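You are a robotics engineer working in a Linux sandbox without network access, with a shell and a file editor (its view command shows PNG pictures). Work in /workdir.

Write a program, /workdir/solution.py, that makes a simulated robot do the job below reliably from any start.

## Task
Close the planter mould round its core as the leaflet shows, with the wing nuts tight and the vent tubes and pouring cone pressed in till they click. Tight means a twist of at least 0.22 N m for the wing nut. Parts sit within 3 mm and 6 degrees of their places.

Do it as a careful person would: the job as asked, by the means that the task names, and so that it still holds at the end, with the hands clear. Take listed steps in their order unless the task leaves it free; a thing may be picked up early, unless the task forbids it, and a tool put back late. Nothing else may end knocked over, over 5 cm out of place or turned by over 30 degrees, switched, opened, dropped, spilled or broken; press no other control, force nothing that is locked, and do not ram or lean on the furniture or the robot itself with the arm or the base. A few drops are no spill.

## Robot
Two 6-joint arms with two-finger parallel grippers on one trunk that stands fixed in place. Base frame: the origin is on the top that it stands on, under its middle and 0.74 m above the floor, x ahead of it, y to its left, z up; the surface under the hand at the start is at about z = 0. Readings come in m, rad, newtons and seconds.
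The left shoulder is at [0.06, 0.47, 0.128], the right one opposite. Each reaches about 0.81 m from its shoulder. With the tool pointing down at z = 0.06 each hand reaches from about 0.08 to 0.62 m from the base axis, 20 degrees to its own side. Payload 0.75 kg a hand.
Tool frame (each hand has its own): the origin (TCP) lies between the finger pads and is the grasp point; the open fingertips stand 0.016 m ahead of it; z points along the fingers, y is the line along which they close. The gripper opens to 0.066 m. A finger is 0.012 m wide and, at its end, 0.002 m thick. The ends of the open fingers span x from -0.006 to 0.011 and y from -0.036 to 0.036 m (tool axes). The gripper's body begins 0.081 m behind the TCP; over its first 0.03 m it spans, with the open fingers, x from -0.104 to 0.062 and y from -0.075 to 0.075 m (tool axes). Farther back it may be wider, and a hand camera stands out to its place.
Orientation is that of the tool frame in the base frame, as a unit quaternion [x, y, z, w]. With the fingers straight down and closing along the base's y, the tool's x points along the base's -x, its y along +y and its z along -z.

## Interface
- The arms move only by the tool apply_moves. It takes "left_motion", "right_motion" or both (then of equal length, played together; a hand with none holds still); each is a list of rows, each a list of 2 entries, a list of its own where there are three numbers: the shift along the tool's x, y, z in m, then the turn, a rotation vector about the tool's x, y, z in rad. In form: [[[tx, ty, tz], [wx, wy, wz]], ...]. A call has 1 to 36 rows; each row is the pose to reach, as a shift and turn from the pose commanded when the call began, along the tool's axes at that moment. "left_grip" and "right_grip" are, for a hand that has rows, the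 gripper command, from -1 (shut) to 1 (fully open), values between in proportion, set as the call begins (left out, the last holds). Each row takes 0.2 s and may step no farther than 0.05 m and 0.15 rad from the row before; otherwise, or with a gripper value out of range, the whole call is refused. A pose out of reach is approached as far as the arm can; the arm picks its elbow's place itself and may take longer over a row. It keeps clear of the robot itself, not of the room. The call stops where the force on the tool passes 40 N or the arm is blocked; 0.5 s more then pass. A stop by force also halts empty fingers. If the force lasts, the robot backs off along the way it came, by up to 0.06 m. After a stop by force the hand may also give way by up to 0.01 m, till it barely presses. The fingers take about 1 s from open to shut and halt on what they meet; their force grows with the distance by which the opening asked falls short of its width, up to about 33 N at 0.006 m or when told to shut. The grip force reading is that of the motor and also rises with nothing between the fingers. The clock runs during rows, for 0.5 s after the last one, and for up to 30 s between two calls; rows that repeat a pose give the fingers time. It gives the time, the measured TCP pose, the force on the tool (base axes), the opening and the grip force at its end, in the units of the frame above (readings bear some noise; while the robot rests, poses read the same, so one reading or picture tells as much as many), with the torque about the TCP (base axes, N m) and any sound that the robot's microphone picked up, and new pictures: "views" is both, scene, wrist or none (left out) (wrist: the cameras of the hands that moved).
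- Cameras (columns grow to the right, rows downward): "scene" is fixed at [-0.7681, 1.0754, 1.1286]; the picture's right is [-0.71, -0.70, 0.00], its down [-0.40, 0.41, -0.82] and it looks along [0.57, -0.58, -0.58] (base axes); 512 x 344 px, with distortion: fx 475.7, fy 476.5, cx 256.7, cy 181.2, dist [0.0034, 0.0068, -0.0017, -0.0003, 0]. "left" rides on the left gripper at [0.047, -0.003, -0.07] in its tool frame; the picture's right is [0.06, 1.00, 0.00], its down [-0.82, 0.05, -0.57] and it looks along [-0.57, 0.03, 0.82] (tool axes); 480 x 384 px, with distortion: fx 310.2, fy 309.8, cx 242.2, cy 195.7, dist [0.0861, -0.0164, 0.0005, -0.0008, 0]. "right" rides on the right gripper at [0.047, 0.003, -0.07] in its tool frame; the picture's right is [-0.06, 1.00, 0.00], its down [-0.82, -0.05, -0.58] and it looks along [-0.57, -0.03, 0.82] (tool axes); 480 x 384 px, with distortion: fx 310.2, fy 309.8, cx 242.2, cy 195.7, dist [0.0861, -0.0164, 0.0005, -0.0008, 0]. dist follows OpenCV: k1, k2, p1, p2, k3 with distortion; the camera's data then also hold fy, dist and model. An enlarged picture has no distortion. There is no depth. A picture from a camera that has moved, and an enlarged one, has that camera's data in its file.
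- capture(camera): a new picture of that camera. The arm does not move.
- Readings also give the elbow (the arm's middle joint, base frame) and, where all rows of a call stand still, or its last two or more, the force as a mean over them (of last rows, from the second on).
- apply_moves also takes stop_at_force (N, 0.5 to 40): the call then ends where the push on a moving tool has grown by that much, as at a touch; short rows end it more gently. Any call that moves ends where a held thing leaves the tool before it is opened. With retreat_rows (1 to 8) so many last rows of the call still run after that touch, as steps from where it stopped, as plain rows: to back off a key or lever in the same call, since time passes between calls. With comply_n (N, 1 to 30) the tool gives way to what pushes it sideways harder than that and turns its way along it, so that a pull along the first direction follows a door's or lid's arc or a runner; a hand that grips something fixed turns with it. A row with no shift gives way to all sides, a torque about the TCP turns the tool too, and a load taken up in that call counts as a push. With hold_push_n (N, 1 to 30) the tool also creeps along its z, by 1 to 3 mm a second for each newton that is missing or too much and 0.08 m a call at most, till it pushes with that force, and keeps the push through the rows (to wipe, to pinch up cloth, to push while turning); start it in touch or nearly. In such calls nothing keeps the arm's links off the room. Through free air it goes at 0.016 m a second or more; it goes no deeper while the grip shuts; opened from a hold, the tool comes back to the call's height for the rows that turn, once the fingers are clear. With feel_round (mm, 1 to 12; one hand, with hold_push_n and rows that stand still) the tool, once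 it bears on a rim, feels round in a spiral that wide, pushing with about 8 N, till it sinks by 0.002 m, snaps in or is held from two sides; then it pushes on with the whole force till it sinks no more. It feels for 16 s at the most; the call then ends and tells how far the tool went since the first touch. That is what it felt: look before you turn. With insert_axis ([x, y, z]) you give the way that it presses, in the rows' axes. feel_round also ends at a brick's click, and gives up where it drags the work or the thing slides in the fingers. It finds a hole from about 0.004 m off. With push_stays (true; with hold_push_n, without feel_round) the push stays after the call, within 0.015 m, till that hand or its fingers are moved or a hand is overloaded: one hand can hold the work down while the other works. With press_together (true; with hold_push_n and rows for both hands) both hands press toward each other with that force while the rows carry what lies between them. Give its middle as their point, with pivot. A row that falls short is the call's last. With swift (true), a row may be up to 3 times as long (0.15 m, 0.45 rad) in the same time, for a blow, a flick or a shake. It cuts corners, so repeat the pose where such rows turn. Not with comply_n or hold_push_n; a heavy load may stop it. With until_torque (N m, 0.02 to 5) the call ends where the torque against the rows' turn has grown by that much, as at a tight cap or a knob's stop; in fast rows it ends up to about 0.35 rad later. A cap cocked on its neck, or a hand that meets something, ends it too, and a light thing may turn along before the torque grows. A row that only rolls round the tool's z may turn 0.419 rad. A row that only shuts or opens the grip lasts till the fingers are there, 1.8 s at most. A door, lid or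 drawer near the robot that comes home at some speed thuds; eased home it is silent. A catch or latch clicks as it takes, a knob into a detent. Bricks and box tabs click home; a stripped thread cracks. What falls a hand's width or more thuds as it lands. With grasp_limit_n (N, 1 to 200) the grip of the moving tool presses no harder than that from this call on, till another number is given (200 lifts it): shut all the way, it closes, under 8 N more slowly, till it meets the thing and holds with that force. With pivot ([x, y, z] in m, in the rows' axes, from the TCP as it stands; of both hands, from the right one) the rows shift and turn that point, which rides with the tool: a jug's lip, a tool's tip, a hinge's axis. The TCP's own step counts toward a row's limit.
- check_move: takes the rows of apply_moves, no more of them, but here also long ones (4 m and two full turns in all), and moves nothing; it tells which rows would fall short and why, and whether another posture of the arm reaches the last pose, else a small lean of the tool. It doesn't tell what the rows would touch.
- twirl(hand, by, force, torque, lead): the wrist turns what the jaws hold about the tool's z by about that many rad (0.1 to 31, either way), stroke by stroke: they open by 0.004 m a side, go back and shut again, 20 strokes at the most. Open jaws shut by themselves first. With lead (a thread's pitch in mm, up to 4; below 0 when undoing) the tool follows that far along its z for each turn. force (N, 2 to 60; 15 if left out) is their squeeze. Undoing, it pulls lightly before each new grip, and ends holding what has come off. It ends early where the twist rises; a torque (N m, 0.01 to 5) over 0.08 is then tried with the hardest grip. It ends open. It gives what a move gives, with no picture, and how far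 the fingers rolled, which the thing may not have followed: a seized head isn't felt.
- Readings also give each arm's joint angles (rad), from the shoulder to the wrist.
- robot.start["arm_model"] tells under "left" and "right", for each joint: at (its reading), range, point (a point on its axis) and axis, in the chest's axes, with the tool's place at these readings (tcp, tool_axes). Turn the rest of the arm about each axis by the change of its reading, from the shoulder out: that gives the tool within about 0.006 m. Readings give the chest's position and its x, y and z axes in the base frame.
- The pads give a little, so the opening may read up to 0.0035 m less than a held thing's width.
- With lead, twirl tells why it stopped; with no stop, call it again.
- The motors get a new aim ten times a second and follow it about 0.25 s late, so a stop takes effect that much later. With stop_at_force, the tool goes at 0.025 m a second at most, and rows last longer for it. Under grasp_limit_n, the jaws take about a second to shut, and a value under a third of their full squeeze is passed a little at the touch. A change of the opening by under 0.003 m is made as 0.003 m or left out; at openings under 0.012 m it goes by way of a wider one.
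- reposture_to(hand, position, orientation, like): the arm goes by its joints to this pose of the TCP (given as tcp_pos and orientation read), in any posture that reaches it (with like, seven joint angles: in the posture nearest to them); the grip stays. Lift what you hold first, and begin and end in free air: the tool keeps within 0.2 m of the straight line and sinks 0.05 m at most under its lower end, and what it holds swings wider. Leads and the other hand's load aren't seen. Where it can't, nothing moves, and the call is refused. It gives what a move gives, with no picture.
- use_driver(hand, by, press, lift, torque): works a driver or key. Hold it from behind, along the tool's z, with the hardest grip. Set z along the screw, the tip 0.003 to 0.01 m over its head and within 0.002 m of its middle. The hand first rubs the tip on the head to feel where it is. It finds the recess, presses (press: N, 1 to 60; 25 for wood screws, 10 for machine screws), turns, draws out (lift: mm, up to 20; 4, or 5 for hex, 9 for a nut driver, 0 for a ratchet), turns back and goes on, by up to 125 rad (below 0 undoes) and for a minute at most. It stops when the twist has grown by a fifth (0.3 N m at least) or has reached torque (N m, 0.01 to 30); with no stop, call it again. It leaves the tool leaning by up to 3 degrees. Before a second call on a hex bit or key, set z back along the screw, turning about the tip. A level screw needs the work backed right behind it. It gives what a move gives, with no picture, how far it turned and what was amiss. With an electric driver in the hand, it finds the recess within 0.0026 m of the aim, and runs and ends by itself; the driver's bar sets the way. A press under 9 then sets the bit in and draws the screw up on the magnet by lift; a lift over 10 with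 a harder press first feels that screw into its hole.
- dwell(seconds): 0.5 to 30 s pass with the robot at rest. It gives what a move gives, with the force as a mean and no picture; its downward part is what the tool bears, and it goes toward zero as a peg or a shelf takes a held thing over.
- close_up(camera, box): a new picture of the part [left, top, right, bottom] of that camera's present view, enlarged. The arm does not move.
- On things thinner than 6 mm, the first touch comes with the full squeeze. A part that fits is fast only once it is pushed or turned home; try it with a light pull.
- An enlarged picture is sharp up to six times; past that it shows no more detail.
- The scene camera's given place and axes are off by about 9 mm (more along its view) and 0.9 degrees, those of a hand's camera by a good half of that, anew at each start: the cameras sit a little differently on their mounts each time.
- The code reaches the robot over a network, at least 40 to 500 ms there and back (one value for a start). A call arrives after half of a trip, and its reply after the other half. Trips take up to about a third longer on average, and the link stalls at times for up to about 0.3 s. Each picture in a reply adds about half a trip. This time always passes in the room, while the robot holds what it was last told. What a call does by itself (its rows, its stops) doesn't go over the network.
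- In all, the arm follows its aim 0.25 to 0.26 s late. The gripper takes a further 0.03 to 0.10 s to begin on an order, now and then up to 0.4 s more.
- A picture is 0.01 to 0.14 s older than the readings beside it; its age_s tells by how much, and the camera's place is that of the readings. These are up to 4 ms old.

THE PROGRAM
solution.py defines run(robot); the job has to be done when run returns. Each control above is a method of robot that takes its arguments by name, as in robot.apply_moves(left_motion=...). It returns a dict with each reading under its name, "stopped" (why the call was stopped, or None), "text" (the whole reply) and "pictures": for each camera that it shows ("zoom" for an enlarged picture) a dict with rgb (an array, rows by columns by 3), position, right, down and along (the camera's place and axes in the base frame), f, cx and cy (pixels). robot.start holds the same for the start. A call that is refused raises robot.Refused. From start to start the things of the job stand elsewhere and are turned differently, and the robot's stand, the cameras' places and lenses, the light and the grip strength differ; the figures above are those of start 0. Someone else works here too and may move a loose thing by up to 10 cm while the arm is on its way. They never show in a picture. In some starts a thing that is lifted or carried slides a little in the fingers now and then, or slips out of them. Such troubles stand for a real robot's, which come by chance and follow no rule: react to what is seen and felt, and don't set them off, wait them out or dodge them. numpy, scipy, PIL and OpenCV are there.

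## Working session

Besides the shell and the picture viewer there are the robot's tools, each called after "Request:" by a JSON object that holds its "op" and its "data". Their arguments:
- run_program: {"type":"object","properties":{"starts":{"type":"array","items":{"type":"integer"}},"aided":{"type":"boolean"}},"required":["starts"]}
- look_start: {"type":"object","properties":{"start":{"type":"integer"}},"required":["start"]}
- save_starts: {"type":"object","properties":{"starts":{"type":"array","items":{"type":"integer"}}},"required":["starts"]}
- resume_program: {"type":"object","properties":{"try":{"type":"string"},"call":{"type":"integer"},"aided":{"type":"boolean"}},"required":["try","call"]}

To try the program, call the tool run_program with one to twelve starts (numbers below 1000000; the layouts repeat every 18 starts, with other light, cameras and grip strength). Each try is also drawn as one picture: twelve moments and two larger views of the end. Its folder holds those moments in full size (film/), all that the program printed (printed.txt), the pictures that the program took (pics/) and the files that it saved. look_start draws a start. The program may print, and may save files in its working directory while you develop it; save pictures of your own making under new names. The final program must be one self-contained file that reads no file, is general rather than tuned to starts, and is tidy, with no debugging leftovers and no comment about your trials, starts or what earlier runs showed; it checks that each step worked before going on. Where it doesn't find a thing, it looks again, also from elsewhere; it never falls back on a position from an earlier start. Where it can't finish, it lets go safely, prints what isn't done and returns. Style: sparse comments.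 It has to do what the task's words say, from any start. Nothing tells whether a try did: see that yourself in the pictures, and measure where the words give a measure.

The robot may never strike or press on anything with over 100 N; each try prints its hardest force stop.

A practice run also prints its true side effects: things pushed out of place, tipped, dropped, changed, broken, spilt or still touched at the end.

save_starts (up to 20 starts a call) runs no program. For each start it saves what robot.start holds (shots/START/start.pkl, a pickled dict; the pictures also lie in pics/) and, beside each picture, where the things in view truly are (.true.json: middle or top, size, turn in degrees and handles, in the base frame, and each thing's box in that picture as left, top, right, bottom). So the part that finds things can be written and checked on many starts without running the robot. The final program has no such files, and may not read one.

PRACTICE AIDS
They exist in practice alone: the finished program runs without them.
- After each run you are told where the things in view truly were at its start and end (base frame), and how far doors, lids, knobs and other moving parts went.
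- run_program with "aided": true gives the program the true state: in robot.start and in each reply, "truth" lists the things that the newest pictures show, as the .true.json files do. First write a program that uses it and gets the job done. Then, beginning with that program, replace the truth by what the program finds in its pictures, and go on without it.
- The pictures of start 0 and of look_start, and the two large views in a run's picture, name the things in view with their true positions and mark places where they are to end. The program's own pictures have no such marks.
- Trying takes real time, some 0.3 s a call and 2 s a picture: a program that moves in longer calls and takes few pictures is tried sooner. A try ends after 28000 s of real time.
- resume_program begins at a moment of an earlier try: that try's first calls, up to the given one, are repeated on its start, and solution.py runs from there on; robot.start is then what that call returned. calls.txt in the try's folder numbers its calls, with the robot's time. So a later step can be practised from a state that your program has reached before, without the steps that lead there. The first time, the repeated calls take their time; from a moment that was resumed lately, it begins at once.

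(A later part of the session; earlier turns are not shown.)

```bash
cd /workdir; cat src/c_parts.py src/d_arm.py
```

```text
# ---------------------------------------------------------------- the parts (sizes in mm)

QUARTER_TURN = np.pi / 2
DOWN = turn(y=np.pi)
TIP = 0.016


def plate_mesh():
    slab = lathe([(148.5, 0), (148.5, 17), (147.1, 18), (0, 18)], STEEL, 4, [0.2, 0, 0.3, 0])
    disc = lathe([(54.15, 18), (52.35, 23.5), (0, 23.5)], ORANGE, 48)
    pin = lathe([(5.5, 23.5), (5.5, 37), (3.9, 41), (0, 41)], STEEL, 16)
    post = prism([(7.47 * np.cos(a), 7.47 * np.sin(a)) for a in np.arange(6) * np.pi / 3], 18, 108.1, STEEL)
    post += lathe([(3.87, 108.1), (3.87, 122), (1.8, 126.4), (0, 126.4)], STEEL, 12)
    peg = lathe([(3.85, 18), (3.85, 26), (1.9, 30), (0, 30)], STEEL, 12)
    corner = post.moved(shift(94 * MM)) + peg.moved(shift(72 * MM))
    return (slab + corner.round_z(4)).moved(turn(z=np.pi / 4)) + disc + pin


def quarter_mesh():
    a = np.linspace(-0.784, 0.784, 13)
    wall = [(62 * np.cos(t), 62 * np.sin(t)) for t in a] + [(55 * np.cos(t), 55 * np.sin(t)) for t in a[::-1]]
    mesh = prism(wall, 0, 89.8, [YELLOW] * 12 + [LINER] * 14, ORANGE, ([1] * 14 + [0.1] * 11 + [1]) * 2)
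    mesh.V[:13, :2] *= 61 / 62
    flange = [(61.7, 0.1), (83.8, 0.1), (83.8, 6.5), (78.3, 6.5), (78.3, 4.3), (61.7, 4.3)]
    mesh += prism(flange, 0, 89.3, [ORANGE] + [YELLOW] * 5, YELLOW).moved(turn(z=-np.pi / 4))
    mesh += prism([(x, -y) for x, y in flange[::-1]], 0, 89.3, YELLOW).moved(turn(z=np.pi / 4))
    mesh += prism(mirrored([(83, 3.7), (81.2, 7.9), (77, 9.7), (60.5, 11.8)]), 0, 5, YELLOW)
    return mesh + lathe([(4.5, 5.05), (4.2, 5.05), (0, 5.05)], [YELLOW, HOLE], 16, [0, 1, 0]).moved(shift(72 * MM))


def clip_mesh():
    half = [(8.3, 7.6), (8.07, 8.75), (7.42, 9.72), (6.45, 10.37), (5.3, 10.6), (-8.23, 10.6),
            (-8.23, 5.4), (-5.25, 5.4), (-5.25, 7.75), (2.1, 7.75)]
    return prism(mirrored(half), 0, 84, BLACK)


def lid_mesh():
    z = 7.95
    corner = lathe([(4.9, z), (4.6, z), (0, z)], [YELLOW, HOLE], 16, [0, 1, 0]).moved(shift(66.47 * MM, 66.47 * MM))
    vent = lathe([(7.8, z), (5.4, z), (4, z), (0, z)], [BLUE, YELLOW, HOLE], 16).moved(shift(43 * MM))
    boss = lathe([(16, 7.9), (16, 30), (8.4, 30), (8.4, 7.9)], WHITE, 32, [1, 1, 1, 0])
    return prism(box(78, 78), 0, 7.9, YELLOW) + (corner + vent).round_z(4) + boss


def nut_mesh():
    hub = lathe([(4.2, 11), (4.2, 0), (9.2, 0), (7, 11), (4.2, 11)], STEEL, 20)
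    wing = prism([(8.3, 2.2), (11.8, 2.8), (19.8, 11), (19.8, 19.6), (19.1, 21.3), (17.6, 22.7), (14.9, 22.9),
                  (12.2, 22.2), (6.3, 11.2)], -1.7, 1.7, STEEL)
    return hub + wing.moved(turn(x=QUARTER_TURN)).round_z(2)


FINGER_RINGS = ((-73, -30, 27, 8, 30), (-50, -30, 27, 6.5, 27), (-30, -19.15, 16.35, 4.61, 22.7),
                (16, -2.5, 7.5, -0.09, 1.55))


def finger_mesh(side):
    V = [(x, side * y, z) for z, a, b, c, d in FINGER_RINGS for x, y in ((b, c), (b, d), (a, d), (a, c))]
    F = prism(box(1, 1), 0, 1, BLACK).F
    F = np.concatenate([F[:8], F[:8] + 4, F[:8] + 8, F[9::2] + 8])
    mesh = solid(V, F[:, ::side], BLACK, 1.0)
    mesh.W[mesh.E[:, 1] < 12] = 0
    return mesh


FINGERS = finger_mesh(1), finger_mesh(-1)


def fingers(gap):
    mesh = FINGERS[0].moved(shift(y=gap / 2)) + FINGERS[1].moved(shift(y=-gap / 2))
    mesh.crease[:] = False
    return mesh


class Grip:
    """A way to hold a part: the tool's pose in the part's frame.

    The fingers close level along `yaw`; a positive `lean` brings the camera over the part. Angles in degrees.
    `cost` says how poorly the camera then sees the part go in.
    """

    def __init__(self, point, yaw, lean, width, room, beyond, cost=0.0):
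        self.point = np.array([2.5, 0, 16 - beyond]) * MM
        self.pose = (frame(np.array(point) * MM) @ turn(z=(yaw - 90) * DEG) @ DOWN @ turn(y=lean * DEG)
                     @ frame(-self.point))
        self.width, self.opening, self.cost = width * MM, min(OPEN, (width + 2 * room) * MM), cost


def pinches(point, yaws, leans, width, room, beyond):
    return [Grip(point, yaw, lean, width, room, beyond, cost) for yaw in yaws for lean, cost in leans.items()]


def wall_grips():
    costs = {(0, 0): 0, (0, 15): 0.2, (15, 0): 0.5, (15, 15): 0.3, (15, 28): 1.2, (28, 15): 1.5, (28, 28): 2,
             (-15, 0): 1.5, (-15, -10): 2.5, (-30, 0): 8}
    grips = []
    for (lean, aside), cost in costs.items():
        for a, flip in ((-aside, 0), (aside, 180)):
            grips.append(Grip((58.5 * np.cos(a * DEG), 58.5 * np.sin(a * DEG), 77), a + flip, lean, 7, 5, 4, cost))
    return grips


class Kind:
    """order: how many turns about z look the same (0: all)."""

    def __init__(self, name, mesh, order, grips=()):
        self.name, self.mesh, self.order, self.grips = name, mesh, order, list(grips)
        self.points = surface(mesh, 0.007)
        self.centre = (mesh.V.min(0) + mesh.V.max(0)) / 2
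        self.size = np.ptp(mesh.V, axis=0)


ROUND = range(0, 360, 20)
MILD = {0: 0, 15: 0.2, 30: 0.8, -15: 1, -30: 3}
SIDEWAYS = {90: 0.3, 75: 0, 60: 0, 50: 0.3, 40: 1, -50: 3, -60: 3, -75: 3, -90: 3}

PLATE = Kind("plate", plate_mesh(), 4)
CORE = Kind("core", lathe([(0, 0), (28.4, 0), (26, 66), (23.5, 69), (0, 69)], GREEN, 32), 0,
            pinches((0, 0, 54), ROUND, MILD, 53, 7, 4))
QUARTER = Kind("quarter", quarter_mesh(), 1, wall_grips())
CLIP = Kind("clip", clip_mesh(), 1,
            pinches((0, 0, 73), (90, 270), {0: 0, 15: 0, 30: 0.5, 45: 1, -15: 3, -30: 8}, 21.2, 5, 4)
            + pinches((0, 0, 73), (0, 180), {0: 1, 15: 1, 30: 1.5, 45: 2}, 16.5, 5, 4))
LID = Kind("lid", lid_mesh(), 4, pinches((0, 0, 18), ROUND, MILD, 32, 8, 4))
NUT = Kind("wing nut", nut_mesh(), 2, pinches((0, 0, 15), (0, 180), SIDEWAYS, 39.6, 7, 5))
TUBE = Kind("vent tube", lathe([(3, 10), (3, 0), (3.01, 0), (3.75, 1.5), (3.75, 7.07), (6.35, 7.07), (6.35, 49),
                                (4, 49), (4, 30)], BLUE, 20, [0, 0.3, 1, 1, 1, 1, 1, 0.3, 0]), 0,
            pinches((0, 0, 36), (0, 180), SIDEWAYS, 12.7, 7, 3.5))
CONE = Kind("pouring cone", lathe([(0, 0), (7, 0), (8.26, 2), (8.26, 15.4), (14.05, 15.4), (14.05, 19.5), (26, 41.2),
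                                   (26, 55.2), (24.3, 55.2), (24.3, 41.2), (5, 19.5)], WHITE, 32,
                                  [0, 1, 1, 1, 1, 1, 1, 1, 1, 0, 0]), 0,
            pinches((0, 0, 46), ROUND, MILD, 52, 7, 3))
# ---------------------------------------------------------------- arms

UPPER, FORE, HAND = np.array([0.05955, 0, 0.3]), 0.3, 0.1997
NUDGE = 0.011       # a joint takes no notice of a much smaller change of its command
SUBSETS = [np.nonzero([k >> j & 1 for j in range(6)])[0] for k in range(1, 64)]
JOINTS = [0, 1, 3, 4, 5, 6]


def spin(axis, a):
    R = np.zeros(np.shape(a) + (3, 3))
    i, j = (axis + 1) % 3, (axis + 2) % 3
    R[..., axis, axis] = 1
    R[..., i, i] = R[..., j, j] = np.cos(a)
    R[..., j, i], R[..., i, j] = np.sin(a), -np.sin(a)
    return R


def frames(p, R):
    T = np.zeros(R.shape[:-2] + (4, 4))
    T[..., :3, :3], T[..., :3, 3], T[..., 3, 3] = R, p, 1
    return T


def camera_frame(pic):
    u, _, vt = np.linalg.svd(np.c_[pic["right"], pic["down"], pic["along"]])
    return frame(pic["position"], u @ vt)


class Arm:
    """One arm. Joint angles q are the true ones: the readings plus the calibrated offsets."""

    def __init__(self, robot, side):
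        self.robot, self.side = robot, side
        model = robot.start["arm_model"][side]
        self.shoulder = np.add(model["point"][1], robot.start["chest position"])
        self.limits = np.array(model["range"])[JOINTS]
        self.offset, self.sag, self.rest_sag, self.way, self.friction = np.zeros((5, 6))
        self.read(robot.start)
        self.command, self.trust = self.q, 0
        self.nominal = inv(self.tool) @ camera_frame(robot.start["pictures"][side])
        self.mount = self.nominal
        self.opening, self.held, self.gain = self.gap, None, table_gain(robot.start["pictures"][side]["rgb"])

    def chain(self, q):
        """Elbow, wrist and tool pose."""
        base = spin(2, q[..., 0])
        fore = base @ spin(1, q[..., 1] + q[..., 2] - np.pi / 2)
        R = fore @ spin(0, q[..., 3]) @ spin(1, q[..., 4] + np.pi / 2) @ spin(2, q[..., 5])
        elbow = self.shoulder + base @ spin(1, q[..., 1]) @ UPPER
        wrist = elbow + FORE * fore[..., 0]
        return elbow, wrist, frames(wrist + HAND * R[..., 2], R)

    def fk(self, q):
        return self.chain(q)[2]

    def ik(self, T):
        w = T[..., :3, 3] - HAND * T[..., :3, 2] - self.shoulder
        yaw, rise = np.arctan2(w[..., 1], w[..., 0]), np.arctan2(w[..., 2], norm(w[..., :2], axis=-1))
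        d, a = norm(w, axis=-1), norm(UPPER)
        upper = np.pi / 2 - rise - np.arccos(np.clip((a * a + d * d - FORE ** 2) / (2 * a * d), -1, 1))
        upper -= np.arctan2(UPPER[0], UPPER[2])
        pitch = np.arccos(np.clip((FORE ** 2 + d * d - a * a) / (2 * FORE * d), -1, 1)) - rise
        M = np.swapaxes(spin(2, yaw) @ spin(1, pitch), -1, -2) @ T[..., :3, :3]
        return np.stack([yaw, upper, pitch + np.pi / 2 - upper, np.arctan2(M[..., 1, 2], -M[..., 2, 2]),
                         np.arccos(np.clip(M[..., 0, 2], -1, 1)), np.arctan2(M[..., 0, 1], -M[..., 0, 0])], -1)

    def ease(self, q):
        """How far a posture is from the joints' stops, from singular postures and from the hand meeting the arm."""
        read = q - self.offset
        stops = np.minimum(read - self.limits[:, 0], self.limits[:, 1] - read).min(-1) - 0.04
        bend, roll = np.sin(q[..., 4]), q[..., 5]
        housing = np.arccos((bend * (25 * abs(np.sin(roll)) - 107 * np.cos(roll)) - 67 * np.cos(q[..., 4])) / 129)
        own = np.minimum.reduce([q[..., 2] - 0.4, 2.7 - q[..., 2], q[..., 4] - 0.3, 2.6 - abs(q[..., 3]),
                                 housing - 0.45])
        return np.minimum(stops, own)

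    def read(self, reply):
        get = lambda name: reply[self.side + "_" + name]
        self.q = self.ik(frame(get("tcp_pos"), Rotation.from_quat(get("orientation")).as_matrix())) + self.offset
        self.tool = self.fk(self.q)
        self.gap, self.squeeze = get("finger_gap"), get("gripper_force")
        self.force, self.torque = np.array(get("ft_force")), np.array(get("torque"))
        self.reply = reply

    def call(self, name, **args):
        reply = getattr(self.robot, name)(**args)
        self.read(reply)
        return reply

    def rows(self, commands, step):
        """Rows through the joint commands, for as far as one call goes, and the commands that are left."""
        origin, rows, last = inv(self.fk(self.command)), [], np.zeros(6)
        commands = list(commands)
        while commands and len(rows) < 32 and norm(last[3:]) < 2.4:
            share = 1.0
            while True:
                q = self.command + share * (commands[0] - self.command)
                row = untwist(origin @ self.fk(q))
                excess = max(norm(row[:3] - last[:3]) / step, norm(row[3:] - last[3:]) / min(0.14, 12 * step))
                if excess <= 1:
                    break
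                share /= np.ceil(excess)
            if share == 1.0:
                commands.pop(0)
            rows.append([row[:3].tolist(), row[3:].tolist()])
            self.command, last = q, row
        return rows, commands

    def send(self, commands, step=0.045, opening=None, **args):
        """False if the robot stopped early."""
        if opening is not None:
            self.opening = opening
            args[self.side + "_grip"] = float(np.clip(2 * opening / OPEN - 1, -1, 1))
        while len(commands):
            rows, commands = self.rows(commands, step)
            if self.call("apply_moves", **{self.side + "_motion": rows}, **args)["stopped"]:
                self.forget()
                return False
        return True

    def forget(self):
        """For after the robot has changed the commanded pose by itself."""
        self.way, self.sag = np.zeros(6), self.rest_sag
        self.command, self.trust = self.q - self.offset + self.sag, 0

    def aim(self, q, way):
        return q - self.offset + self.sag + way * self.friction

    def learn(self, moved):
        gain = max(0.4, 1 / (1 + self.trust))
        self.sag = self.sag + gain * moved * np.clip(self.command - self.aim(self.q, self.way), -0.04, 0.04)
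        self.trust += moved.mean()

    def follow(self, path, touching=False, **args):
        """Goes through joint angles, leading each joint by its friction."""
        commands, at, command, run = [], self.q, self.command, np.zeros(6)
        for q in path:
            moves = abs(q - at) > 0.004
            way = np.where(moves, np.sign(q - at), self.way)
            if not commands:
                commands.append(command + 0.8 * (way - self.way) * self.friction)
            run = np.where(way == self.way, run, 0) + moves * abs(q - at)
            at, command, self.way = np.where(moves, q, at), np.where(moves, self.aim(q, way), command), way
            commands.append(command)
        done = self.send(commands, **args)
        if done and not touching:
            self.learn(run > NUDGE)
        return done

    def jacobian(self, point):
        q = self.q + 1e-5 * np.eye(6)
        return np.array([np.r_[apply(T, point) - apply(self.tool, point), rotvec(T @ inv(self.tool))]
                         for T in self.fk(q)]).T / 1e-5

    def error(self, T, point=(0, 0, 0)):
        """The shift of a point of the tool and the turn that are missing to pose T, in base axes."""
        return np.r_[apply(T, point) - apply(self.tool, point), rotvec(T @ inv(self.tool))]

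    def settle(self, T, point=(0, 0, 0), level=0.5 * MM, height=1.5 * MM, tilt=0.8 * DEG, tries=10):
        """Each move of a joint ends a little off by chance, so only the joints that matter are moved again."""
        weight = 1 / np.array([level, level, height, tilt, tilt, tilt])
        for _ in range(tries):
            e = weight * self.error(T, point)
            if max(norm(e[:2]), abs(e[2]), norm(e[3:])) < 1:
                return True
            J = weight[:, None] * self.jacobian(point)
            plans = []
            for joints in SUBSETS:
                d = np.linalg.lstsq(J[:, joints], e, rcond=None)[0]
                plans.append((norm(e - J[:, joints] @ d) ** 2 + (0.0018 * norm(J[:, joints])) ** 2, joints, d))
            _, joints, d = min(plans, key=lambda plan: plan[0])
            change = np.zeros(6)
            change[joints] = d
            moved = change != 0
            self.way = np.where(moved, np.sign(change), self.way)
            command = np.where(moved, self.aim(self.q + change, self.way), self.command)
            short = moved & ((command - self.command) * self.way < NUDGE)
            back = np.where(short, np.minimum(command * self.way, self.command * self.way) - NUDGE, 0) * self.way
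            back = np.where(short, back, self.command)
            if self.send([back, back, command] if short.any() else [command]):
                self.learn(moved)
        return False

    def limber(self):
        """Measures how far each joint trails its command."""
        way, start, seen = np.array([1, -1, -1, 1, 1, 1]), self.command, []
        for k in range(7):
            self.send([start + way * 0.1 * (1 - k % 2)], step=0.015)
            seen.append(self.q)
        travel = np.mean(seen[::2], 0) - np.mean(seen[1::2], 0)
        self.friction, self.way = np.clip((0.1 - travel * way) / 2, 0.001, 0.04), way
        self.learn(np.ones(6))
        self.rest_sag = self.sag
```

```bash
cd /workdir; cat src/e_fit.py src/f_plan.py
```

```text
# ---------------------------------------------------------------- fitting models to pictures

class Shot:
    """A wrist picture with the joint readings it was taken at."""

    def __init__(self, arm, pic):
        self.arm, self.gap, self.view = arm, arm.gap, View(pic, arm.gain)
        self.read = arm.ik(camera_frame(pic) @ inv(arm.nominal))

    def tool(self):
        return self.arm.fk(self.read + self.arm.offset)

    def camera(self):
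        return self.tool() @ self.arm.mount

    def pixels(self, P):
        return self.view.project(apply(inv(self.camera()), P))

    def ground(self, uv, z):
        """Where the rays through these pixels reach the height z."""
        C = self.camera()
        d = self.view.rays(uv) @ C[:3, :3].T
        return C[:3, 3] + d * (z - C[2, 3]) / np.minimum(d[..., 2:], -1e-3)


class Fit:
    """The pose near a guess at which a mesh's edges lie on the pictures' edges.

    The guess is good to `spread` (shift in mm, turn in degrees) in the frame `axes`;
    `error` is how far off an edge may be at first; `around` lists what, besides the fingers, can hide the mesh.
    """

    def __init__(self, mesh, guess, shots, axes, spread, error, around=(), count=220):
        cameras = [inv(shot.camera()) for shot in shots]
        scale = [shot.view.f / norm(apply(C @ guess, mesh.V.mean(0))) for shot, C in zip(shots, cameras)]
        others = [[(m, C @ T) for m, T in around or ()] for C in cameras]
        for hiding, shot in zip(others, shots if around is not None else ()):
            hiding.append((fingers(shot.gap), inv(shot.arm.mount)))
        weight = 1 / (np.array(spread) * np.repeat([MM, DEG], 3))
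        pose = guess
        while True:
            sigmas = [max(1.3, error * s) for s in scale]
            self.edges = [Edges(shot.view, mesh, C @ pose, Stage([(mesh, C @ pose)] + hiding), 2.5 * sigma + 1, count)
                          for shot, C, hiding, sigma in zip(shots, cameras, others, sigmas)]
            for share in (1, 0.85, 0.7, 0.6):
                terms = [e.equations(C @ pose, max(1.3, share * sigma))
                         for e, C, sigma in zip(self.edges, cameras, sigmas)]
                self.information, g = (sum(t) for t in zip(*terms))
                J = weight[:, None] * adjoint(inv(axes) @ pose)
                r = weight * untwist(inv(axes) @ pose @ inv(guess) @ axes)
                pose = pose @ twist(np.linalg.solve(self.information + J.T @ J, g - J.T @ r))
            if max(sigmas) < 2.5:
                break
            error *= 0.42
        self.pose, self.seen = pose, sum(e.weight.sum() for e in self.edges)
        self.quality = sum(e.sure @ e.weight for e in self.edges) / (self.seen + 3)


def root(information, shift_floor, turn_floor):
    """Whitening matrix for a fit's error, with a floor under its precision."""
    covariance = inv(information + 1e-3 * np.eye(6)) + np.diag(np.repeat([shift_floor, turn_floor], 3) ** 2)
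    return np.linalg.cholesky(inv(covariance)).T


class Calibration:
    """Finds the arms' joint offsets and camera mounts from views of the plate and of the fingers."""

    def __init__(self, arms):
        self.arms, self.origin, self.plate = arms, np.eye(4), np.eye(4)
        self.x = np.zeros(30)
        self.spread = np.r_[np.tile(np.r_[[2 * DEG] * 6, 4 * MM, 4 * MM, 6 * MM, [0.6 * DEG] * 3], 2),
                            0.1, 0.1, 0.3 * MM, 0.05 * DEG, 0.05 * DEG, 1]
        self.plates, self.hands = [], []

    def add_plate(self, shot, fit):
        if not self.plates:
            self.origin = flat(*fit.pose[:2, 3], heading(fit.pose[:, 0]))
        self.plates.append((shot, inv(shot.camera()) @ fit.pose, root(fit.information, 0.2 * MM, 0.06 * DEG)))
        self.solve()

    def add_fingers(self, arm, shots):
        tool = shots[0].tool()
        for error in (4 * MM, 1.5 * MM, 0.6 * MM, 0.3 * MM):
            seen = []
            for shot in shots:
                tool = shot.tool()
                fit = Fit(fingers(shot.gap), tool, [shot], tool, (4, 4, 6, 1, 1, 1), error, None, 120)
                seen.append((arm, inv(shot.camera()) @ fit.pose, root(fit.information, 0.3 * MM, 0.3 * DEG)))
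            self.hands = [h for h in self.hands if h[0] is not arm] + seen
            self.solve()

    def residuals(self, x):
        for arm, own in zip(self.arms, x[:24].reshape(2, 12)):
            arm.offset, arm.mount = own[:6], arm.nominal @ twist(own[6:])
        self.plate = self.origin @ twist(x[24:])
        out = [W @ untwist(inv(T) @ inv(shot.camera()) @ self.plate) for shot, T, W in self.plates]
        return np.array(out + [W @ untwist(inv(T) @ inv(arm.mount)) for arm, T, W in self.hands])

    def solve(self):
        before = [arm.offset.copy() for arm in self.arms]
        for _ in range(4):
            r = self.residuals(self.x)
            J = np.stack([self.residuals(self.x + 1e-6 * e) - r for e in np.eye(30)], -1) * 1e6
            w = 1 / (1 + (r ** 2).sum(1) / (40 + 3 * np.median((r ** 2).sum(1))))
            H = np.einsum("nij,nik,n->jk", J, J, w) + np.diag(self.spread ** -2)
            self.x = self.x - np.linalg.solve(H, np.einsum("nij,ni,n->j", J, r, w) + self.x / self.spread ** 2)
        self.misfit = norm(self.residuals(self.x), axis=1)
        for arm, old in zip(self.arms, before):
            arm.q = arm.q + arm.offset - old
            arm.tool = arm.fk(arm.q)
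# ---------------------------------------------------------------- clearance and routes

def block(x0, x1, y, z0, z1):
    return prism([(x1, -y), (x1, y), (x0, y), (x0, -y)], z0, z1, BLACK)


BODY = surface(block(-41, 34, 79, -104, -78) + block(-29, 21, 79, -80, -69) + block(-45, 35, 35, -230, -104)
               + block(-111, -45, 29, -137, -88) + block(30, 66, 24, -94, -67), 0.015)
FINGER = surface(FINGERS[0], 0.008)


def hand_points(opening, load=None):
    """The hand and what it holds, in the tool's frame."""
    one = FINGER + [0, opening / 2, 0]
    return np.concatenate([one, one * [1, -1, 1], BODY] + ([] if load is None else [load]))


def placed(T, P):
    return P @ np.swapaxes(T[..., :3, :3], -1, -2) + T[..., None, :3, 3]


class Map:
    """Heights of what stands on the table, grown by several margins."""

    CELL, CORNER, SHAPE = 0.002, np.array([-0.3, -0.9]), (600, 900)
    MARGINS = np.float32([0, 2, 4, 6, 8, 12, 18, 26]) * np.float32(MM)

    def __init__(self, meshes):
        tri = np.concatenate([apply(T, m.V)[m.F[m.N @ T[2, :3] > -0.1]] for m, T in meshes])
        tri = tri[np.argsort(tri[:, :, 2].max(1))]
        cells = np.round(16 * (tri[:, :, 1::-1] - self.CORNER[::-1]) / self.CELL).astype(np.int32)
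        height = np.full(self.SHAPE, -1, np.float32)
        for corners, z in zip(cells, tri[:, :, 2].max(1).tolist()):
            cv2.fillConvexPoly(height, corners, z, cv2.LINE_8, 4)
        layers = []
        for margin in self.MARGINS:
            r = int(round(margin / self.CELL))
            layers.append(cv2.dilate(height, (np.hypot(*np.mgrid[-r:r + 1, -r:r + 1]) < r + 0.45).astype(np.uint8)))
        self.layers = np.stack(layers, -1)

    def gaps(self, P):
        """Each point's distance from the things on the table; below 0 inside them."""
        cell = np.clip(np.round((P[..., :2] - self.CORNER) / self.CELL).astype(int), 0, np.array(self.SHAPE) - 1)
        above = P[..., 2:].astype(np.float32) - self.layers[cell[..., 0], cell[..., 1]]
        return np.minimum(above, self.MARGINS).max(-1)

    def clearance(self, arm, q, points, table=0.0):
        """For each posture in q. `table` is added to the height over the table top."""
        out = []
        for chunk in np.array_split(q, len(q) // 60 + 1):
            elbow, wrist, T = arm.chain(chunk)
            P = placed(T, points)
            forearm = wrist[:, None] + np.linspace(0, 1, 12)[:, None] * (elbow - wrist)[:, None] - 0.04 * EZ
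            gap = np.minimum(self.gaps(P).min(1), self.gaps(forearm).min(1))
            out.append(np.minimum(gap, P[..., 2].min(1) + table))
        return np.concatenate(out)


def line(arm, start, end, step=0.015):
    """Postures along a straight line between two poses of the tool, without the first."""
    move = untwist(inv(start) @ end)
    n = int(max(norm(move[:3]) / step, norm(move[3:]) / 0.1)) + 1
    return arm.ik(np.array([start @ twist(move * k / n) for k in range(1, n + 1)]))


def duration(path):
    return sum(abs((b - a) * [1.5, 1.5, 1.5, 1, 1, 1]).max() for a, b in zip(path, path[1:]))


def route(arm, goal, obstacles, points, start=None):
    """Postures that lead to a goal, rising at both ends and between them as far as needed, and their clearance."""
    def raised(q, heights):
        out = [arm.ik(shift(z=h) @ arm.fk(q)) for h in heights]
        return [(0, q)] + [(h, p) for h, p in zip(heights, out) if arm.ease(p) > min(0, arm.ease(q)) - 0.02
                           and abs(p - q).max() < 1.5]

    def upright(q, h):
        return list(line(arm, arm.fk(q), shift(z=h) @ arm.fk(q), 0.04)) if h else []

    start = arm.q if start is None else start
    heights, options = (0.03, 0.06, 0.1, 0.15, 0.22), []
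    for up, a in raised(start, heights):
        for down, b in raised(goal, heights):
            half = (a + b) / 2
            for middle in [m for _, m in raised(half, (0.07, 0.15, 0.25))] + [half - [0, 0.4, 0, 0, 0, 0]]:
                options.append((duration([start, a, middle, b, goal]), up, down, [a, middle, b]))
    best = None
    for _, up, down, via in sorted(options, key=lambda o: o[0]):
        q = np.concatenate([np.linspace(a, b, int(duration([a, b]) / 0.06) + 2) for a, b in zip(via, via[1:])])
        floor = min(0, arm.ease(via[0]), arm.ease(via[2])) - 0.1
        gap = obstacles.clearance(arm, q[::4], points).min() if arm.ease(q).min() > floor else -1
        if best is None or gap > best[0] + MM:
            gap = min(gap, obstacles.clearance(arm, q, points).min())
            if best is None or gap > best[0] + MM:
                best = gap, upright(start, up) + via[1:2] + upright(goal, down)[::-1] + [goal]
            if gap > 0.02:
                break
    return best[1], best[0]


BACK = shift(z=-0.055)


def cheapest(options, surcharge):
    """Of (cost, ...) tuples, the one that is cheapest with its surcharge; None if none is finite."""
    best = None
    for option in sorted((o for o in options if o[0] < np.inf), key=lambda o: o[0])[:400]:
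        if best and option[0] >= best[0]:
            break
        cost = option[0] + surcharge(*option[1:])
        if cost < (best[0] if best else np.inf):
            best = (cost,) + option[1:]
    return best


class Planner:
    """Chooses the arm, the grip and the end pose for bringing a part from one place to another."""

    def __init__(self, arms, kind, obstacles):
        self.arms, self.kind, self.obstacles = arms, kind, obstacles

    @staticmethod
    def strain(arm, tools):
        ease = np.min([arm.ease(arm.ik(T)) for T in tools], 0)
        return np.where(ease > 0.02, 6 * np.maximum(0, 0.3 - ease), np.inf)

    def tightness(self, arm, grip, tools):
        gap = self.obstacles.clearance(arm, arm.ik(np.array(tools)), hand_points(grip.opening), table=0.006).min()
        return max(0, 9 - gap / MM) ** 2 / 10 if gap > 0.0005 else np.inf

    def on_table(self, arm, grip, poses):
        T = poses @ grip.pose
        cost = 2 * (1 + T[..., 2, 2]) + self.strain(arm, [T, T @ BACK, shift(z=0.06) @ T])
        return np.where((T[..., 2, 2] < -0.55) & (abs(T[..., 2, 1]) < 0.2), cost, np.inf)

    def room_on_table(self, arm, grip, pose):
        return self.tightness(arm, grip, [pose @ grip.pose, pose @ grip.pose @ BACK])

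    def takes(self, pose):
        options = [(self.on_table(arm, grip, pose), arm, grip) for arm in self.arms for grip in self.kind.grips]
        options = [(c + self.room_on_table(arm, grip, pose), arm, grip) for c, arm, grip in options if c < np.inf]
        return sorted((o for o in options if o[0] < np.inf), key=lambda o: o[0])

    def end(self, arm, grip, goals, rise, near=None):
        """The cheapest of the goals for this grip, to be come at from `rise` above."""
        T = goals @ grip.pose
        costs = grip.cost + self.strain(arm, [T, shift(z=rise / 2) @ T, shift(z=rise) @ T])
        if near is not None:
            costs = costs + 0.1 * abs(arm.ik(T) - near).max(1)
        return cheapest(zip(costs, goals), lambda goal: self.tightness(arm, grip, [goal @ grip.pose]))

    def direct(self, takes, pose, goals, rise):
        ends = {}

        def surcharge(arm, grip):
            ends[arm, grip] = self.end(arm, grip, goals, rise, arm.ik(pose @ grip.pose))
            return ends[arm, grip][0] - grip.cost if ends[arm, grip] else np.inf

        best = cheapest([(c + grip.cost, arm, grip) for c, arm, grip in takes], surcharge)
        return best and best + (ends[best[1:]][1],)

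    def spots(self, rests):
        """Poses at which the part could be put down in the open."""
        grid = np.mgrid[0.1:0.56:0.03, -0.5:0.5:0.03].reshape(2, -1).T
        grid = grid[self.obstacles.gaps(np.c_[grid, np.zeros(len(grid))]) > 0.025]
        poses = np.array([flat(x, y, yaw * DEG) @ rest for x, y in grid for yaw in range(0, 360, 30) for rest in rests])
        return poses[self.obstacles.gaps(placed(poses, self.kind.points[::len(self.kind.points) // 30])).min(1) > 0.025]

    def relay(self, takes, goals, rise, rests):
        """A place on the table from which the part can be taken in a better way."""
        ends = [(self.end(arm, grip, goals, rise), arm, grip) for arm in self.arms for grip in self.kind.grips]
        ends = sorted(((end[0], arm, grip) for end, arm, grip in ends if end), key=lambda o: o[0])
        spots, legs = self.spots(rests), (takes[:14], ends[:14])
        if not (takes and ends and len(spots)):
            return None
        first, second = (np.array([c + self.on_table(arm, grip, spots) for c, arm, grip in leg]) for leg in legs)
        first += 0.5 * norm(spots[:, :2, 3] - goals[0, :2, 3], axis=1)
        options = [(first[i, k] + second[j, k], legs[0][i][1:], legs[1][j][1:], spots[k])
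                   for k, (i, j) in enumerate(zip(first.argmin(0), second.argmin(0)))]
        best = cheapest(options, lambda a, b, spot: self.room_on_table(*a, spot) + self.room_on_table(*b, spot))
        return best and (best[0], *best[1], best[3])
```

```bash
cd /workdir; cat src/h_hands.py dev/lab.py dev/eng.py
```

```text
# ---------------------------------------------------------------- looking, picking and carrying

class Trouble(Exception):
    pass


class Thing:
    def __init__(self, kind, pose):
        self.kind, self.pose, self.seat = kind, pose, None

    def centre(self):
        return apply(self.pose, self.kind.centre)

    def points(self):
        return apply(self.pose, self.kind.points)


CAMERA_DOWN = turn(z=-QUARTER_TURN) @ turn(x=np.pi)
STAND = [(prism(box(45, 45), 0, 900, BLACK), shift(-0.045))] + [
    (prism(box(95, 95), 0, 90, BLACK), shift(0.03, y)) for y in (0.47, -0.47)]


class Hands:
    """Both arms and what is known of the things on the table."""

    def __init__(self, robot):
        self.robot = robot
        self.arms = [Arm(robot, "left"), Arm(robot, "right")]
        self.things, self.fixtures = [], list(STAND)
        self.active = None

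    def meshes(self, without=()):
        held = [arm.held for arm in self.arms]
        return [(t.kind.mesh, t.pose) for t in self.things if t not in without and t not in held]

    def map(self, without=()):
        return Map(self.meshes(without) + self.fixtures)

    def outline(self, arm, opening=None):
        load = arm.held and apply(arm.hold, arm.held.kind.points)
        return hand_points(max(arm.gap, opening or 0), load)

    def park(self, arm):
        q = np.array([np.sign(arm.shoulder[1]) * 0.25, -0.5, 1.9, 0, 1.5, 0])
        if abs(arm.q - q).max() > 0.2:
            self.go(arm, q)

    def go(self, arm, q, opening=None):
        path, gap = route(arm, q, self.map(), self.outline(arm, opening))
        self.note("go", arm.side, q, gap, len(path))
        if gap < 0:
            raise Trouble("no clear way for the %s arm" % arm.side)
        if not arm.follow(path, opening=opening) or abs(arm.q - q).max() > 0.12:
            raise Trouble("the %s arm was stopped on its way" % arm.side)

    def travel(self, arm, T, opening=None):
        for other in self.arms:
            if other is not arm:
                self.park(other)
        self.go(arm, arm.ik(T), opening)

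    def straight(self, arm, T, step=0.02, **args):
        return arm.follow(line(arm, arm.tool, T), step=step, **args)

    def shoot(self, arm, points=None, margin=0.006):
        """A picture, enlarged to the given points."""
        pic = self.robot.start["pictures"][arm.side]
        size = np.array(pic["rgb"].shape[1::-1])
        middle, half = size / 2, size / 2
        if points is not None:
            P = apply(inv(arm.tool @ arm.mount), points)
            z = np.maximum(P[:, 2:], 0.03)
            uv = P[:, :2] / z * pic["f"] * 1.02 + [pic["cx"], pic["cy"]]
            grow = margin * pic["f"] / z
            lo, hi = np.clip((uv - grow).min(0), 0, size), np.clip((uv + grow).max(0), 0, size)
            half = size / 2 * np.clip(((hi - lo) / size).max(), 0.2, 1)
            middle = np.clip((lo + hi) / 2, half, size - half)
        window = [int(round(v)) for v in np.r_[middle - half, middle + half]]
        return Shot(arm, self.robot.close_up(camera=arm.side, box=window)["pictures"]["zoom"])

    def gaze(self, arm, point, distance, yaw, pitch=0.0, roll=0.0):
        """Tool pose from which the camera looks at a point; yaw counts from the line from the shoulder."""
        bearing = heading(point - arm.shoulder) + yaw
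        camera = frame(point) @ turn(z=bearing) @ turn(y=-pitch) @ turn(x=roll) @ shift(z=distance)
        return camera @ turn(z=np.pi) @ CAMERA_DOWN @ inv(arm.mount)

    def usable(self, arm, poses, obstacles, margin=0.02):
        """The postures for those of the poses that are within reach and clear."""
        q = arm.ik(np.array(poses))
        q = q[arm.ease(q) > 0.03]
        return q[obstacles.clearance(arm, q, self.outline(arm)) > margin] if len(q) else q

    def varied_views(self, arm, point, count):
        poses = [self.gaze(arm, point, 0.28, yaw * DEG, pitch * DEG, roll * DEG)
                 for yaw in range(-165, 180, 30) for pitch in (0, 20, 40) for roll in (-20, 0, 20)]
        q = self.usable(arm, poses, self.map())
        chosen = [q[norm(q - arm.q, axis=1).argmin()]]
        while len(chosen) < count:
            chosen.append(q[norm((q[:, None] - chosen) * [2, 2, 2, 1, 1.5, 0.5], axis=2).min(1).argmax()])
        order = chosen[:1]
        for _ in chosen[1:]:
            order.append(min((c for c in chosen if not any(c is o for o in order)),
                             key=lambda c: duration([order[-1], c])))
        return [arm.fk(q) for q in order]

    def around(self, thing, arm=None):
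        """What may hide a thing."""
        near = [t for t in self.things if norm(t.centre() - thing.centre()) > 0.25]
        out = self.meshes(near + [thing])
        if arm is not None and arm.held not in (None, thing):
            out.append((arm.held.kind.mesh, arm.tool @ arm.hold))
        return out

    def refit(self, thing, shots, error):
        turning = 1.5 * error / max(thing.kind.size) / DEG
        fit = Fit(thing.kind.mesh, thing.pose, shots, frame(thing.centre()),
                  (error / MM, error / MM, 0.8, 0.3, 0.3, turning), error, self.around(thing, shots[0].arm))
        self.note("refit", thing, fit, shots)
        return fit

    def pick(self, thing, arm, grip, lift=0.03):
        self.travel(arm, thing.pose @ grip.pose @ BACK, grip.opening)
        fit = self.refit(thing, [self.shoot(arm, thing.points(), 0.015)], 5 * MM)
        thing.pose = fit.pose
        T = thing.pose @ grip.pose
        arm.follow(np.r_[line(arm, arm.tool, T @ shift(z=-0.035)), line(arm, T @ shift(z=-0.035), T)], step=0.015)
        self.note("at", U(inv(T) @ arm.tool))
        arm.call("dwell", seconds=0.5)
        self.note("at", U(inv(T) @ arm.tool))
        arm.settle(T, grip.point, 1.5 * MM, 2 * MM, 1.5 * DEG, 3)
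        self.note("at", U(inv(T) @ arm.tool))
        arm.hold = inv(grip.pose @ twist(untwist(inv(T) @ arm.tool) * [1, 0, 1, 0, 1, 0]))
        arm.send([arm.command] * 2, opening=0)
        self.note("gap", arm.gap, arm.squeeze)
        arm.held = thing
        self.straight(arm, shift(z=lift) @ arm.tool)

    def set_down(self, arm, grip, pose):
        thing = arm.held
        self.travel(arm, shift(z=0.015) @ pose @ inv(arm.hold))
        shot = self.shoot(arm, apply(arm.tool @ arm.hold, thing.kind.points), 0.02)
        arm.hold = inv(shot.tool()) @ self.in_hand(arm, shot, 3 * MM).pose
        T = pose @ inv(arm.hold)
        self.straight(arm, shift(z=0.004) @ T, 0.008)
        self.straight(arm, shift(z=-0.003) @ T, 0.004, touching=True)
        self.note("down", np.round(arm.error(T) * 1e3, 1))
        arm.send([arm.command] * 2, opening=grip.opening)
        arm.held, thing.pose = None, pose
        self.straight(arm, arm.tool @ BACK)

    def in_hand(self, arm, shot, error):
        thing, tool = arm.held, shot.tool()
        fit = Fit(thing.kind.mesh, tool @ arm.hold, [shot], tool, (1.5, 0.7, 1.5, 1.5, 2.5, 1.5), error,
                  self.around(thing))
        self.note("held", U(inv(tool) @ fit.pose @ inv(arm.hold)), round(fit.quality, 2), fit.seen)
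        return fit

    def note(self, *what):
        pass
"""dev harness: checkpoints, logging, truth seeds"""
from eng import *
import copyreg, time, traceback, os
KINDS={k.name:k for k in list(globals().values()) if isinstance(k,Kind)}
def _kind(n): return KINDS[n]
copyreg.pickle(Kind,lambda k:(_kind,(k.name,)))
def say(*a):
    with open('o.txt','a') as f: print(*a,file=f)
def U(T): return np.round(untwist(T)*np.repeat([1e3,1/DEG],3),2)
import eng; eng.U=U
class Rob:
    def __init__(s,robot,n=0,start=None):
        s.r=robot; s.n=n; s.Refused=robot.Refused; s.start=start or robot.start; s.log=[]; s.truth={}; s.time=0; s.wall=0
    def __getattr__(s,name):
        if name.startswith('__'): raise AttributeError(name)
        def f(**k):
            t=time.time(); out=getattr(s.r,name)(**k); s.n+=1; s.wall+=time.time()-t
            s.time=out.get('time_s',s.time)
            if 'truth' in out: s.truth=out['truth']
            s.log.append((s.n,name,k,{a:b for a,b in out.items() if a not in('pictures','truth')}))
            known=('time_s','left_','right_','chest ')
            extra=[l for l in out['text'].split('\n') if l and not l.startswith(known) and 'of its own' not in l and 'joints allow' not in l and not l.startswith('truth')]
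            if extra or out['stopped']: say('   [%d %s]'%(s.n,name),out['stopped'] or '',' | '.join(extra)[:400])
            return out
        return f
    def __reduce__(s): return (dict,(dict(n=s.n,start=s.start),))
def checkpoint(job,name):
    os.makedirs('/workdir/ck',exist_ok=True)
    pickle.dump(job,open('/workdir/ck/%s.pkl'%name,'wb'))
    say('== checkpoint',name,os.path.basename(os.getcwd()),'call',job.robot.n,'t=%.0f'%job.robot.time)
def restore(robot,name):
    job=pickle.load(open('/workdir/ck/%s.pkl'%name,'rb'))
    job.robot=Rob(robot,**job.robot)
    for a in job.arms: a.robot=job.robot
    return job
def snap(job,tag,shots,*fits):
    n=len(glob.glob('d_*.png'))
    ims=[draw(s.view,[e for f in fits for e in f.edges if e.view is s.view]) for s in shots]
    cv2.imwrite('d_%03d_%s.png'%(n,tag.replace(' ','')),np.hstack(ims))
def note(self,what,*a):
    if what=='refit':
        thing,fit,shots=a
        say('  refit',thing.kind.name,'q=%.2f'%fit.quality,'n=%d'%fit.seen,U(inv(frame(thing.centre()))@fit.pose@inv(thing.pose)@frame(thing.centre())))
        snap(self,thing.kind.name,shots,fit)
    elif what=='go':
        if a[2]<0.012: say('  go',a[0],np.round(a[1],2),'gap %.0f'%(a[2]*1e3),a[3])
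    else: say(' ',what,*a)
Hands.note=note
def truth_pose(t):
    x,y,z=t['centre']; yaw=t['yaw']*DEG; n=t['name']
    if n=='mould plate': return PLATE,flat(x,y,yaw)
    if n=='mould core': return CORE,flat(x,y,0)
    if n=='mould quarter': return QUARTER,flat(x,y,yaw)@shift(-.061)
    if n=='flange clip': return CLIP,flat(x,y,yaw,.005)
    if n=='mould lid': return LID,flat(x,y,yaw)
    if n=='wing nut': return NUT,flat(x,y,yaw,.009)@turn(x=np.pi/2)@shift(z=-.0115)
    if n=='vent tube': return TUBE,flat(x,y,yaw+np.pi/2,.0065)@turn(x=np.pi/2)@shift(z=-.0245)
    if n=='pouring cone': return CONE,flat(x,y,0)
def guarded(f):
    def run(robot):
        box=[]; t=time.time()
        try: f(robot,box)
        except Exception: say(traceback.format_exc())
        if box:
            r=box[0].robot; pickle.dump(r.log,open('log.pkl','wb'))
            say('calls',r.n,'sim %.0f'%r.time,'wall %.0f'%(time.time()-t),'in calls %.0f'%r.wall,'cpu %.0f'%time.process_time())
    return run

def truths(job,name):
    return [(t['centre'],t['yaw'],t['tilt']) for t in job.robot.truth if name in t['name']]
import glob, pickle, os, sys
for _f in sorted(glob.glob('/workdir/src/[a-y]_*.py')):
    exec(compile(open(_f).read(), _f, 'exec'), globals())
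np.set_printoptions(precision=4, suppress=True, linewidth=200)

def load(run):
    return pickle.load(open(glob.glob('/workdir/runs/%03d_*/log.pkl'%run)[0],'rb'))
def campose(pic):
    R=np.c_[pic['right'],pic['down'],pic['along']]
    u,_,vt=np.linalg.svd(R)
    return frame(pic['position'],u@vt)
def zooms(log):
    """list of dict(tag, cam, pic, state)"""
    out=[]; st={}; tag=None
    for n,k,o in log:
        if n=='note': tag=k['tag']; continue
        st={**st,**{a:b for a,b in o.items() if a!='pictures'}}
        if n=='close_up': out.append(dict(tag=tag,cam=k['camera'],pic=o['pictures']['zoom'],state=st,box=k['box']))
    return out
def gain_of(rgb):
    a=rgb.reshape(-1,3).astype(float); m=a.max(1); s=(m-a.min(1))/(m+1)
    g=a[(s<0.25)&(m>50)]
    g=np.median(g,0)
    return 0.4/g
def draw(view, edges, scale=1, bright=1.5):
    im=(np.clip(view.rgb*bright,0,1)**0.85*255).astype(np.uint8)[:,:,::-1].copy()
    im=cv2.resize(im,None,fx=scale,fy=scale,interpolation=cv2.INTER_CUBIC)
    for e in edges:
        sure=getattr(e,'sure',np.ones(len(e.uv)))
        for p,s in zip(getattr(e,'now',e.uv),sure):
            q=np.round(((p+0.5)*scale-0.5)*16).astype(int)
            cv2.circle(im,(int(q[0]),int(q[1])),12 if scale<2 else 16,(0,255,0) if s>0.5 else (255,0,255),-1,cv2.LINE_AA,4)
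    return im
def montage(ims,cols,path,labels=None):
    H=max(i.shape[0] for i in ims); W=max(i.shape[1] for i in ims)
    ims=[np.pad(i,((0,H-i.shape[0]),(0,W-i.shape[1]),(0,0))) for i in ims]
    for k,i in enumerate(ims): cv2.putText(i,str(labels[k] if labels else k),(3,14),0,.5,(0,255,255),1)
    while len(ims)%cols: ims.append(np.zeros_like(ims[0]))
    cv2.imwrite(path,np.vstack([np.hstack(ims[i:i+cols]) for i in range(0,len(ims),cols)]))

def shapefit(build, par, free, views, Ts, sched=(12,8,5,3,2,1.5,1.2), prior=None, count=500, verbose=True, others=None, fix=None):
    """bundle: per-view pose + shared shape parameters"""
    par=dict(par); Ts=[T.copy() for T in Ts]; p0=dict(par); T0=[T.copy() for T in Ts]
    nf=len(free); N=nf+6*len(views)
    for sigma in sched:
        m=build(**par)
        dV=[]
        for k in free:
            q=dict(par); q[k]+=0.01; dV.append((build(**q).V-m.V)/0.01)
        es=[Edges(v,m,T,Stage([(m,T)]+(others(i) if others else [])),max(4,2.5*sigma),count) for i,(v,T) in enumerate(zip(views,Ts))]
        dp=np.zeros(nf)
        for it in range(4):
            H=np.zeros((N,N)); g=np.zeros(N)
            for i,(e,T) in enumerate(zip(es,Ts)):
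                if not len(e.P): continue
                a,b=m.E[e.edge,0],m.E[e.edge,1]
                D=np.array([d[a]+e.t[:,None]*(d[b]-d[a]) for d in dV]).reshape(nf,len(a),3)
                Pm=e.P+np.tensordot(dp,D,1)
                P=apply(T,Pm); d,sure=e.match(P,sigma); e.sure=sure; e.now=e.view.project(P); e.res=d
                n=np.c_[e.normal,-(e.normal*P[:,:2]).sum(1)/P[:,2]]*(e.view.f/P[:,2:]); n=n@T[:3,:3]
                J=np.c_[(D*n).sum(2).T,n,np.cross(Pm,n)]
                w=sure*e.weight/(1+sigma**2)
                idx=np.r_[np.arange(nf),nf+6*i+np.arange(6)]
                H[np.ix_(idx,idx)]+=J.T@(J*w[:,None]); g[idx]+=J.T@(d*w)
            for i in range(len(views)):
                s=np.array(prior if prior is not None else [.01]*3+[.05]*3); idx=nf+6*i+np.arange(6)
                H[idx,idx]+=1/s**2; g[idx]-=untwist(inv(T0[i])@Ts[i])/s**2
            for j,k in enumerate(free):
                H[j,j]+=1/1.0**2; g[j]-=(par[k]+dp[j]-p0[k])/1.0**2
            x=np.linalg.solve(H,g)
            dp+=x[:nf]
            for i in range(len(views)): Ts[i]=Ts[i]@twist(x[nf+6*i:nf+6*i+6])
        for j,k in enumerate(free): par[k]+=dp[j]
    C=np.sqrt(np.diag(inv(H)))
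    if verbose:
        print({k:'%.2f+-%.2f'%(par[k],C[j]) for j,k in enumerate(free)})
        print('quality',np.round([e.quality() for e in es],2),'rms',np.round([np.sqrt((e.res**2@e.sure)/e.sure.sum()) for e in es],2))
    return par,Ts,es
```

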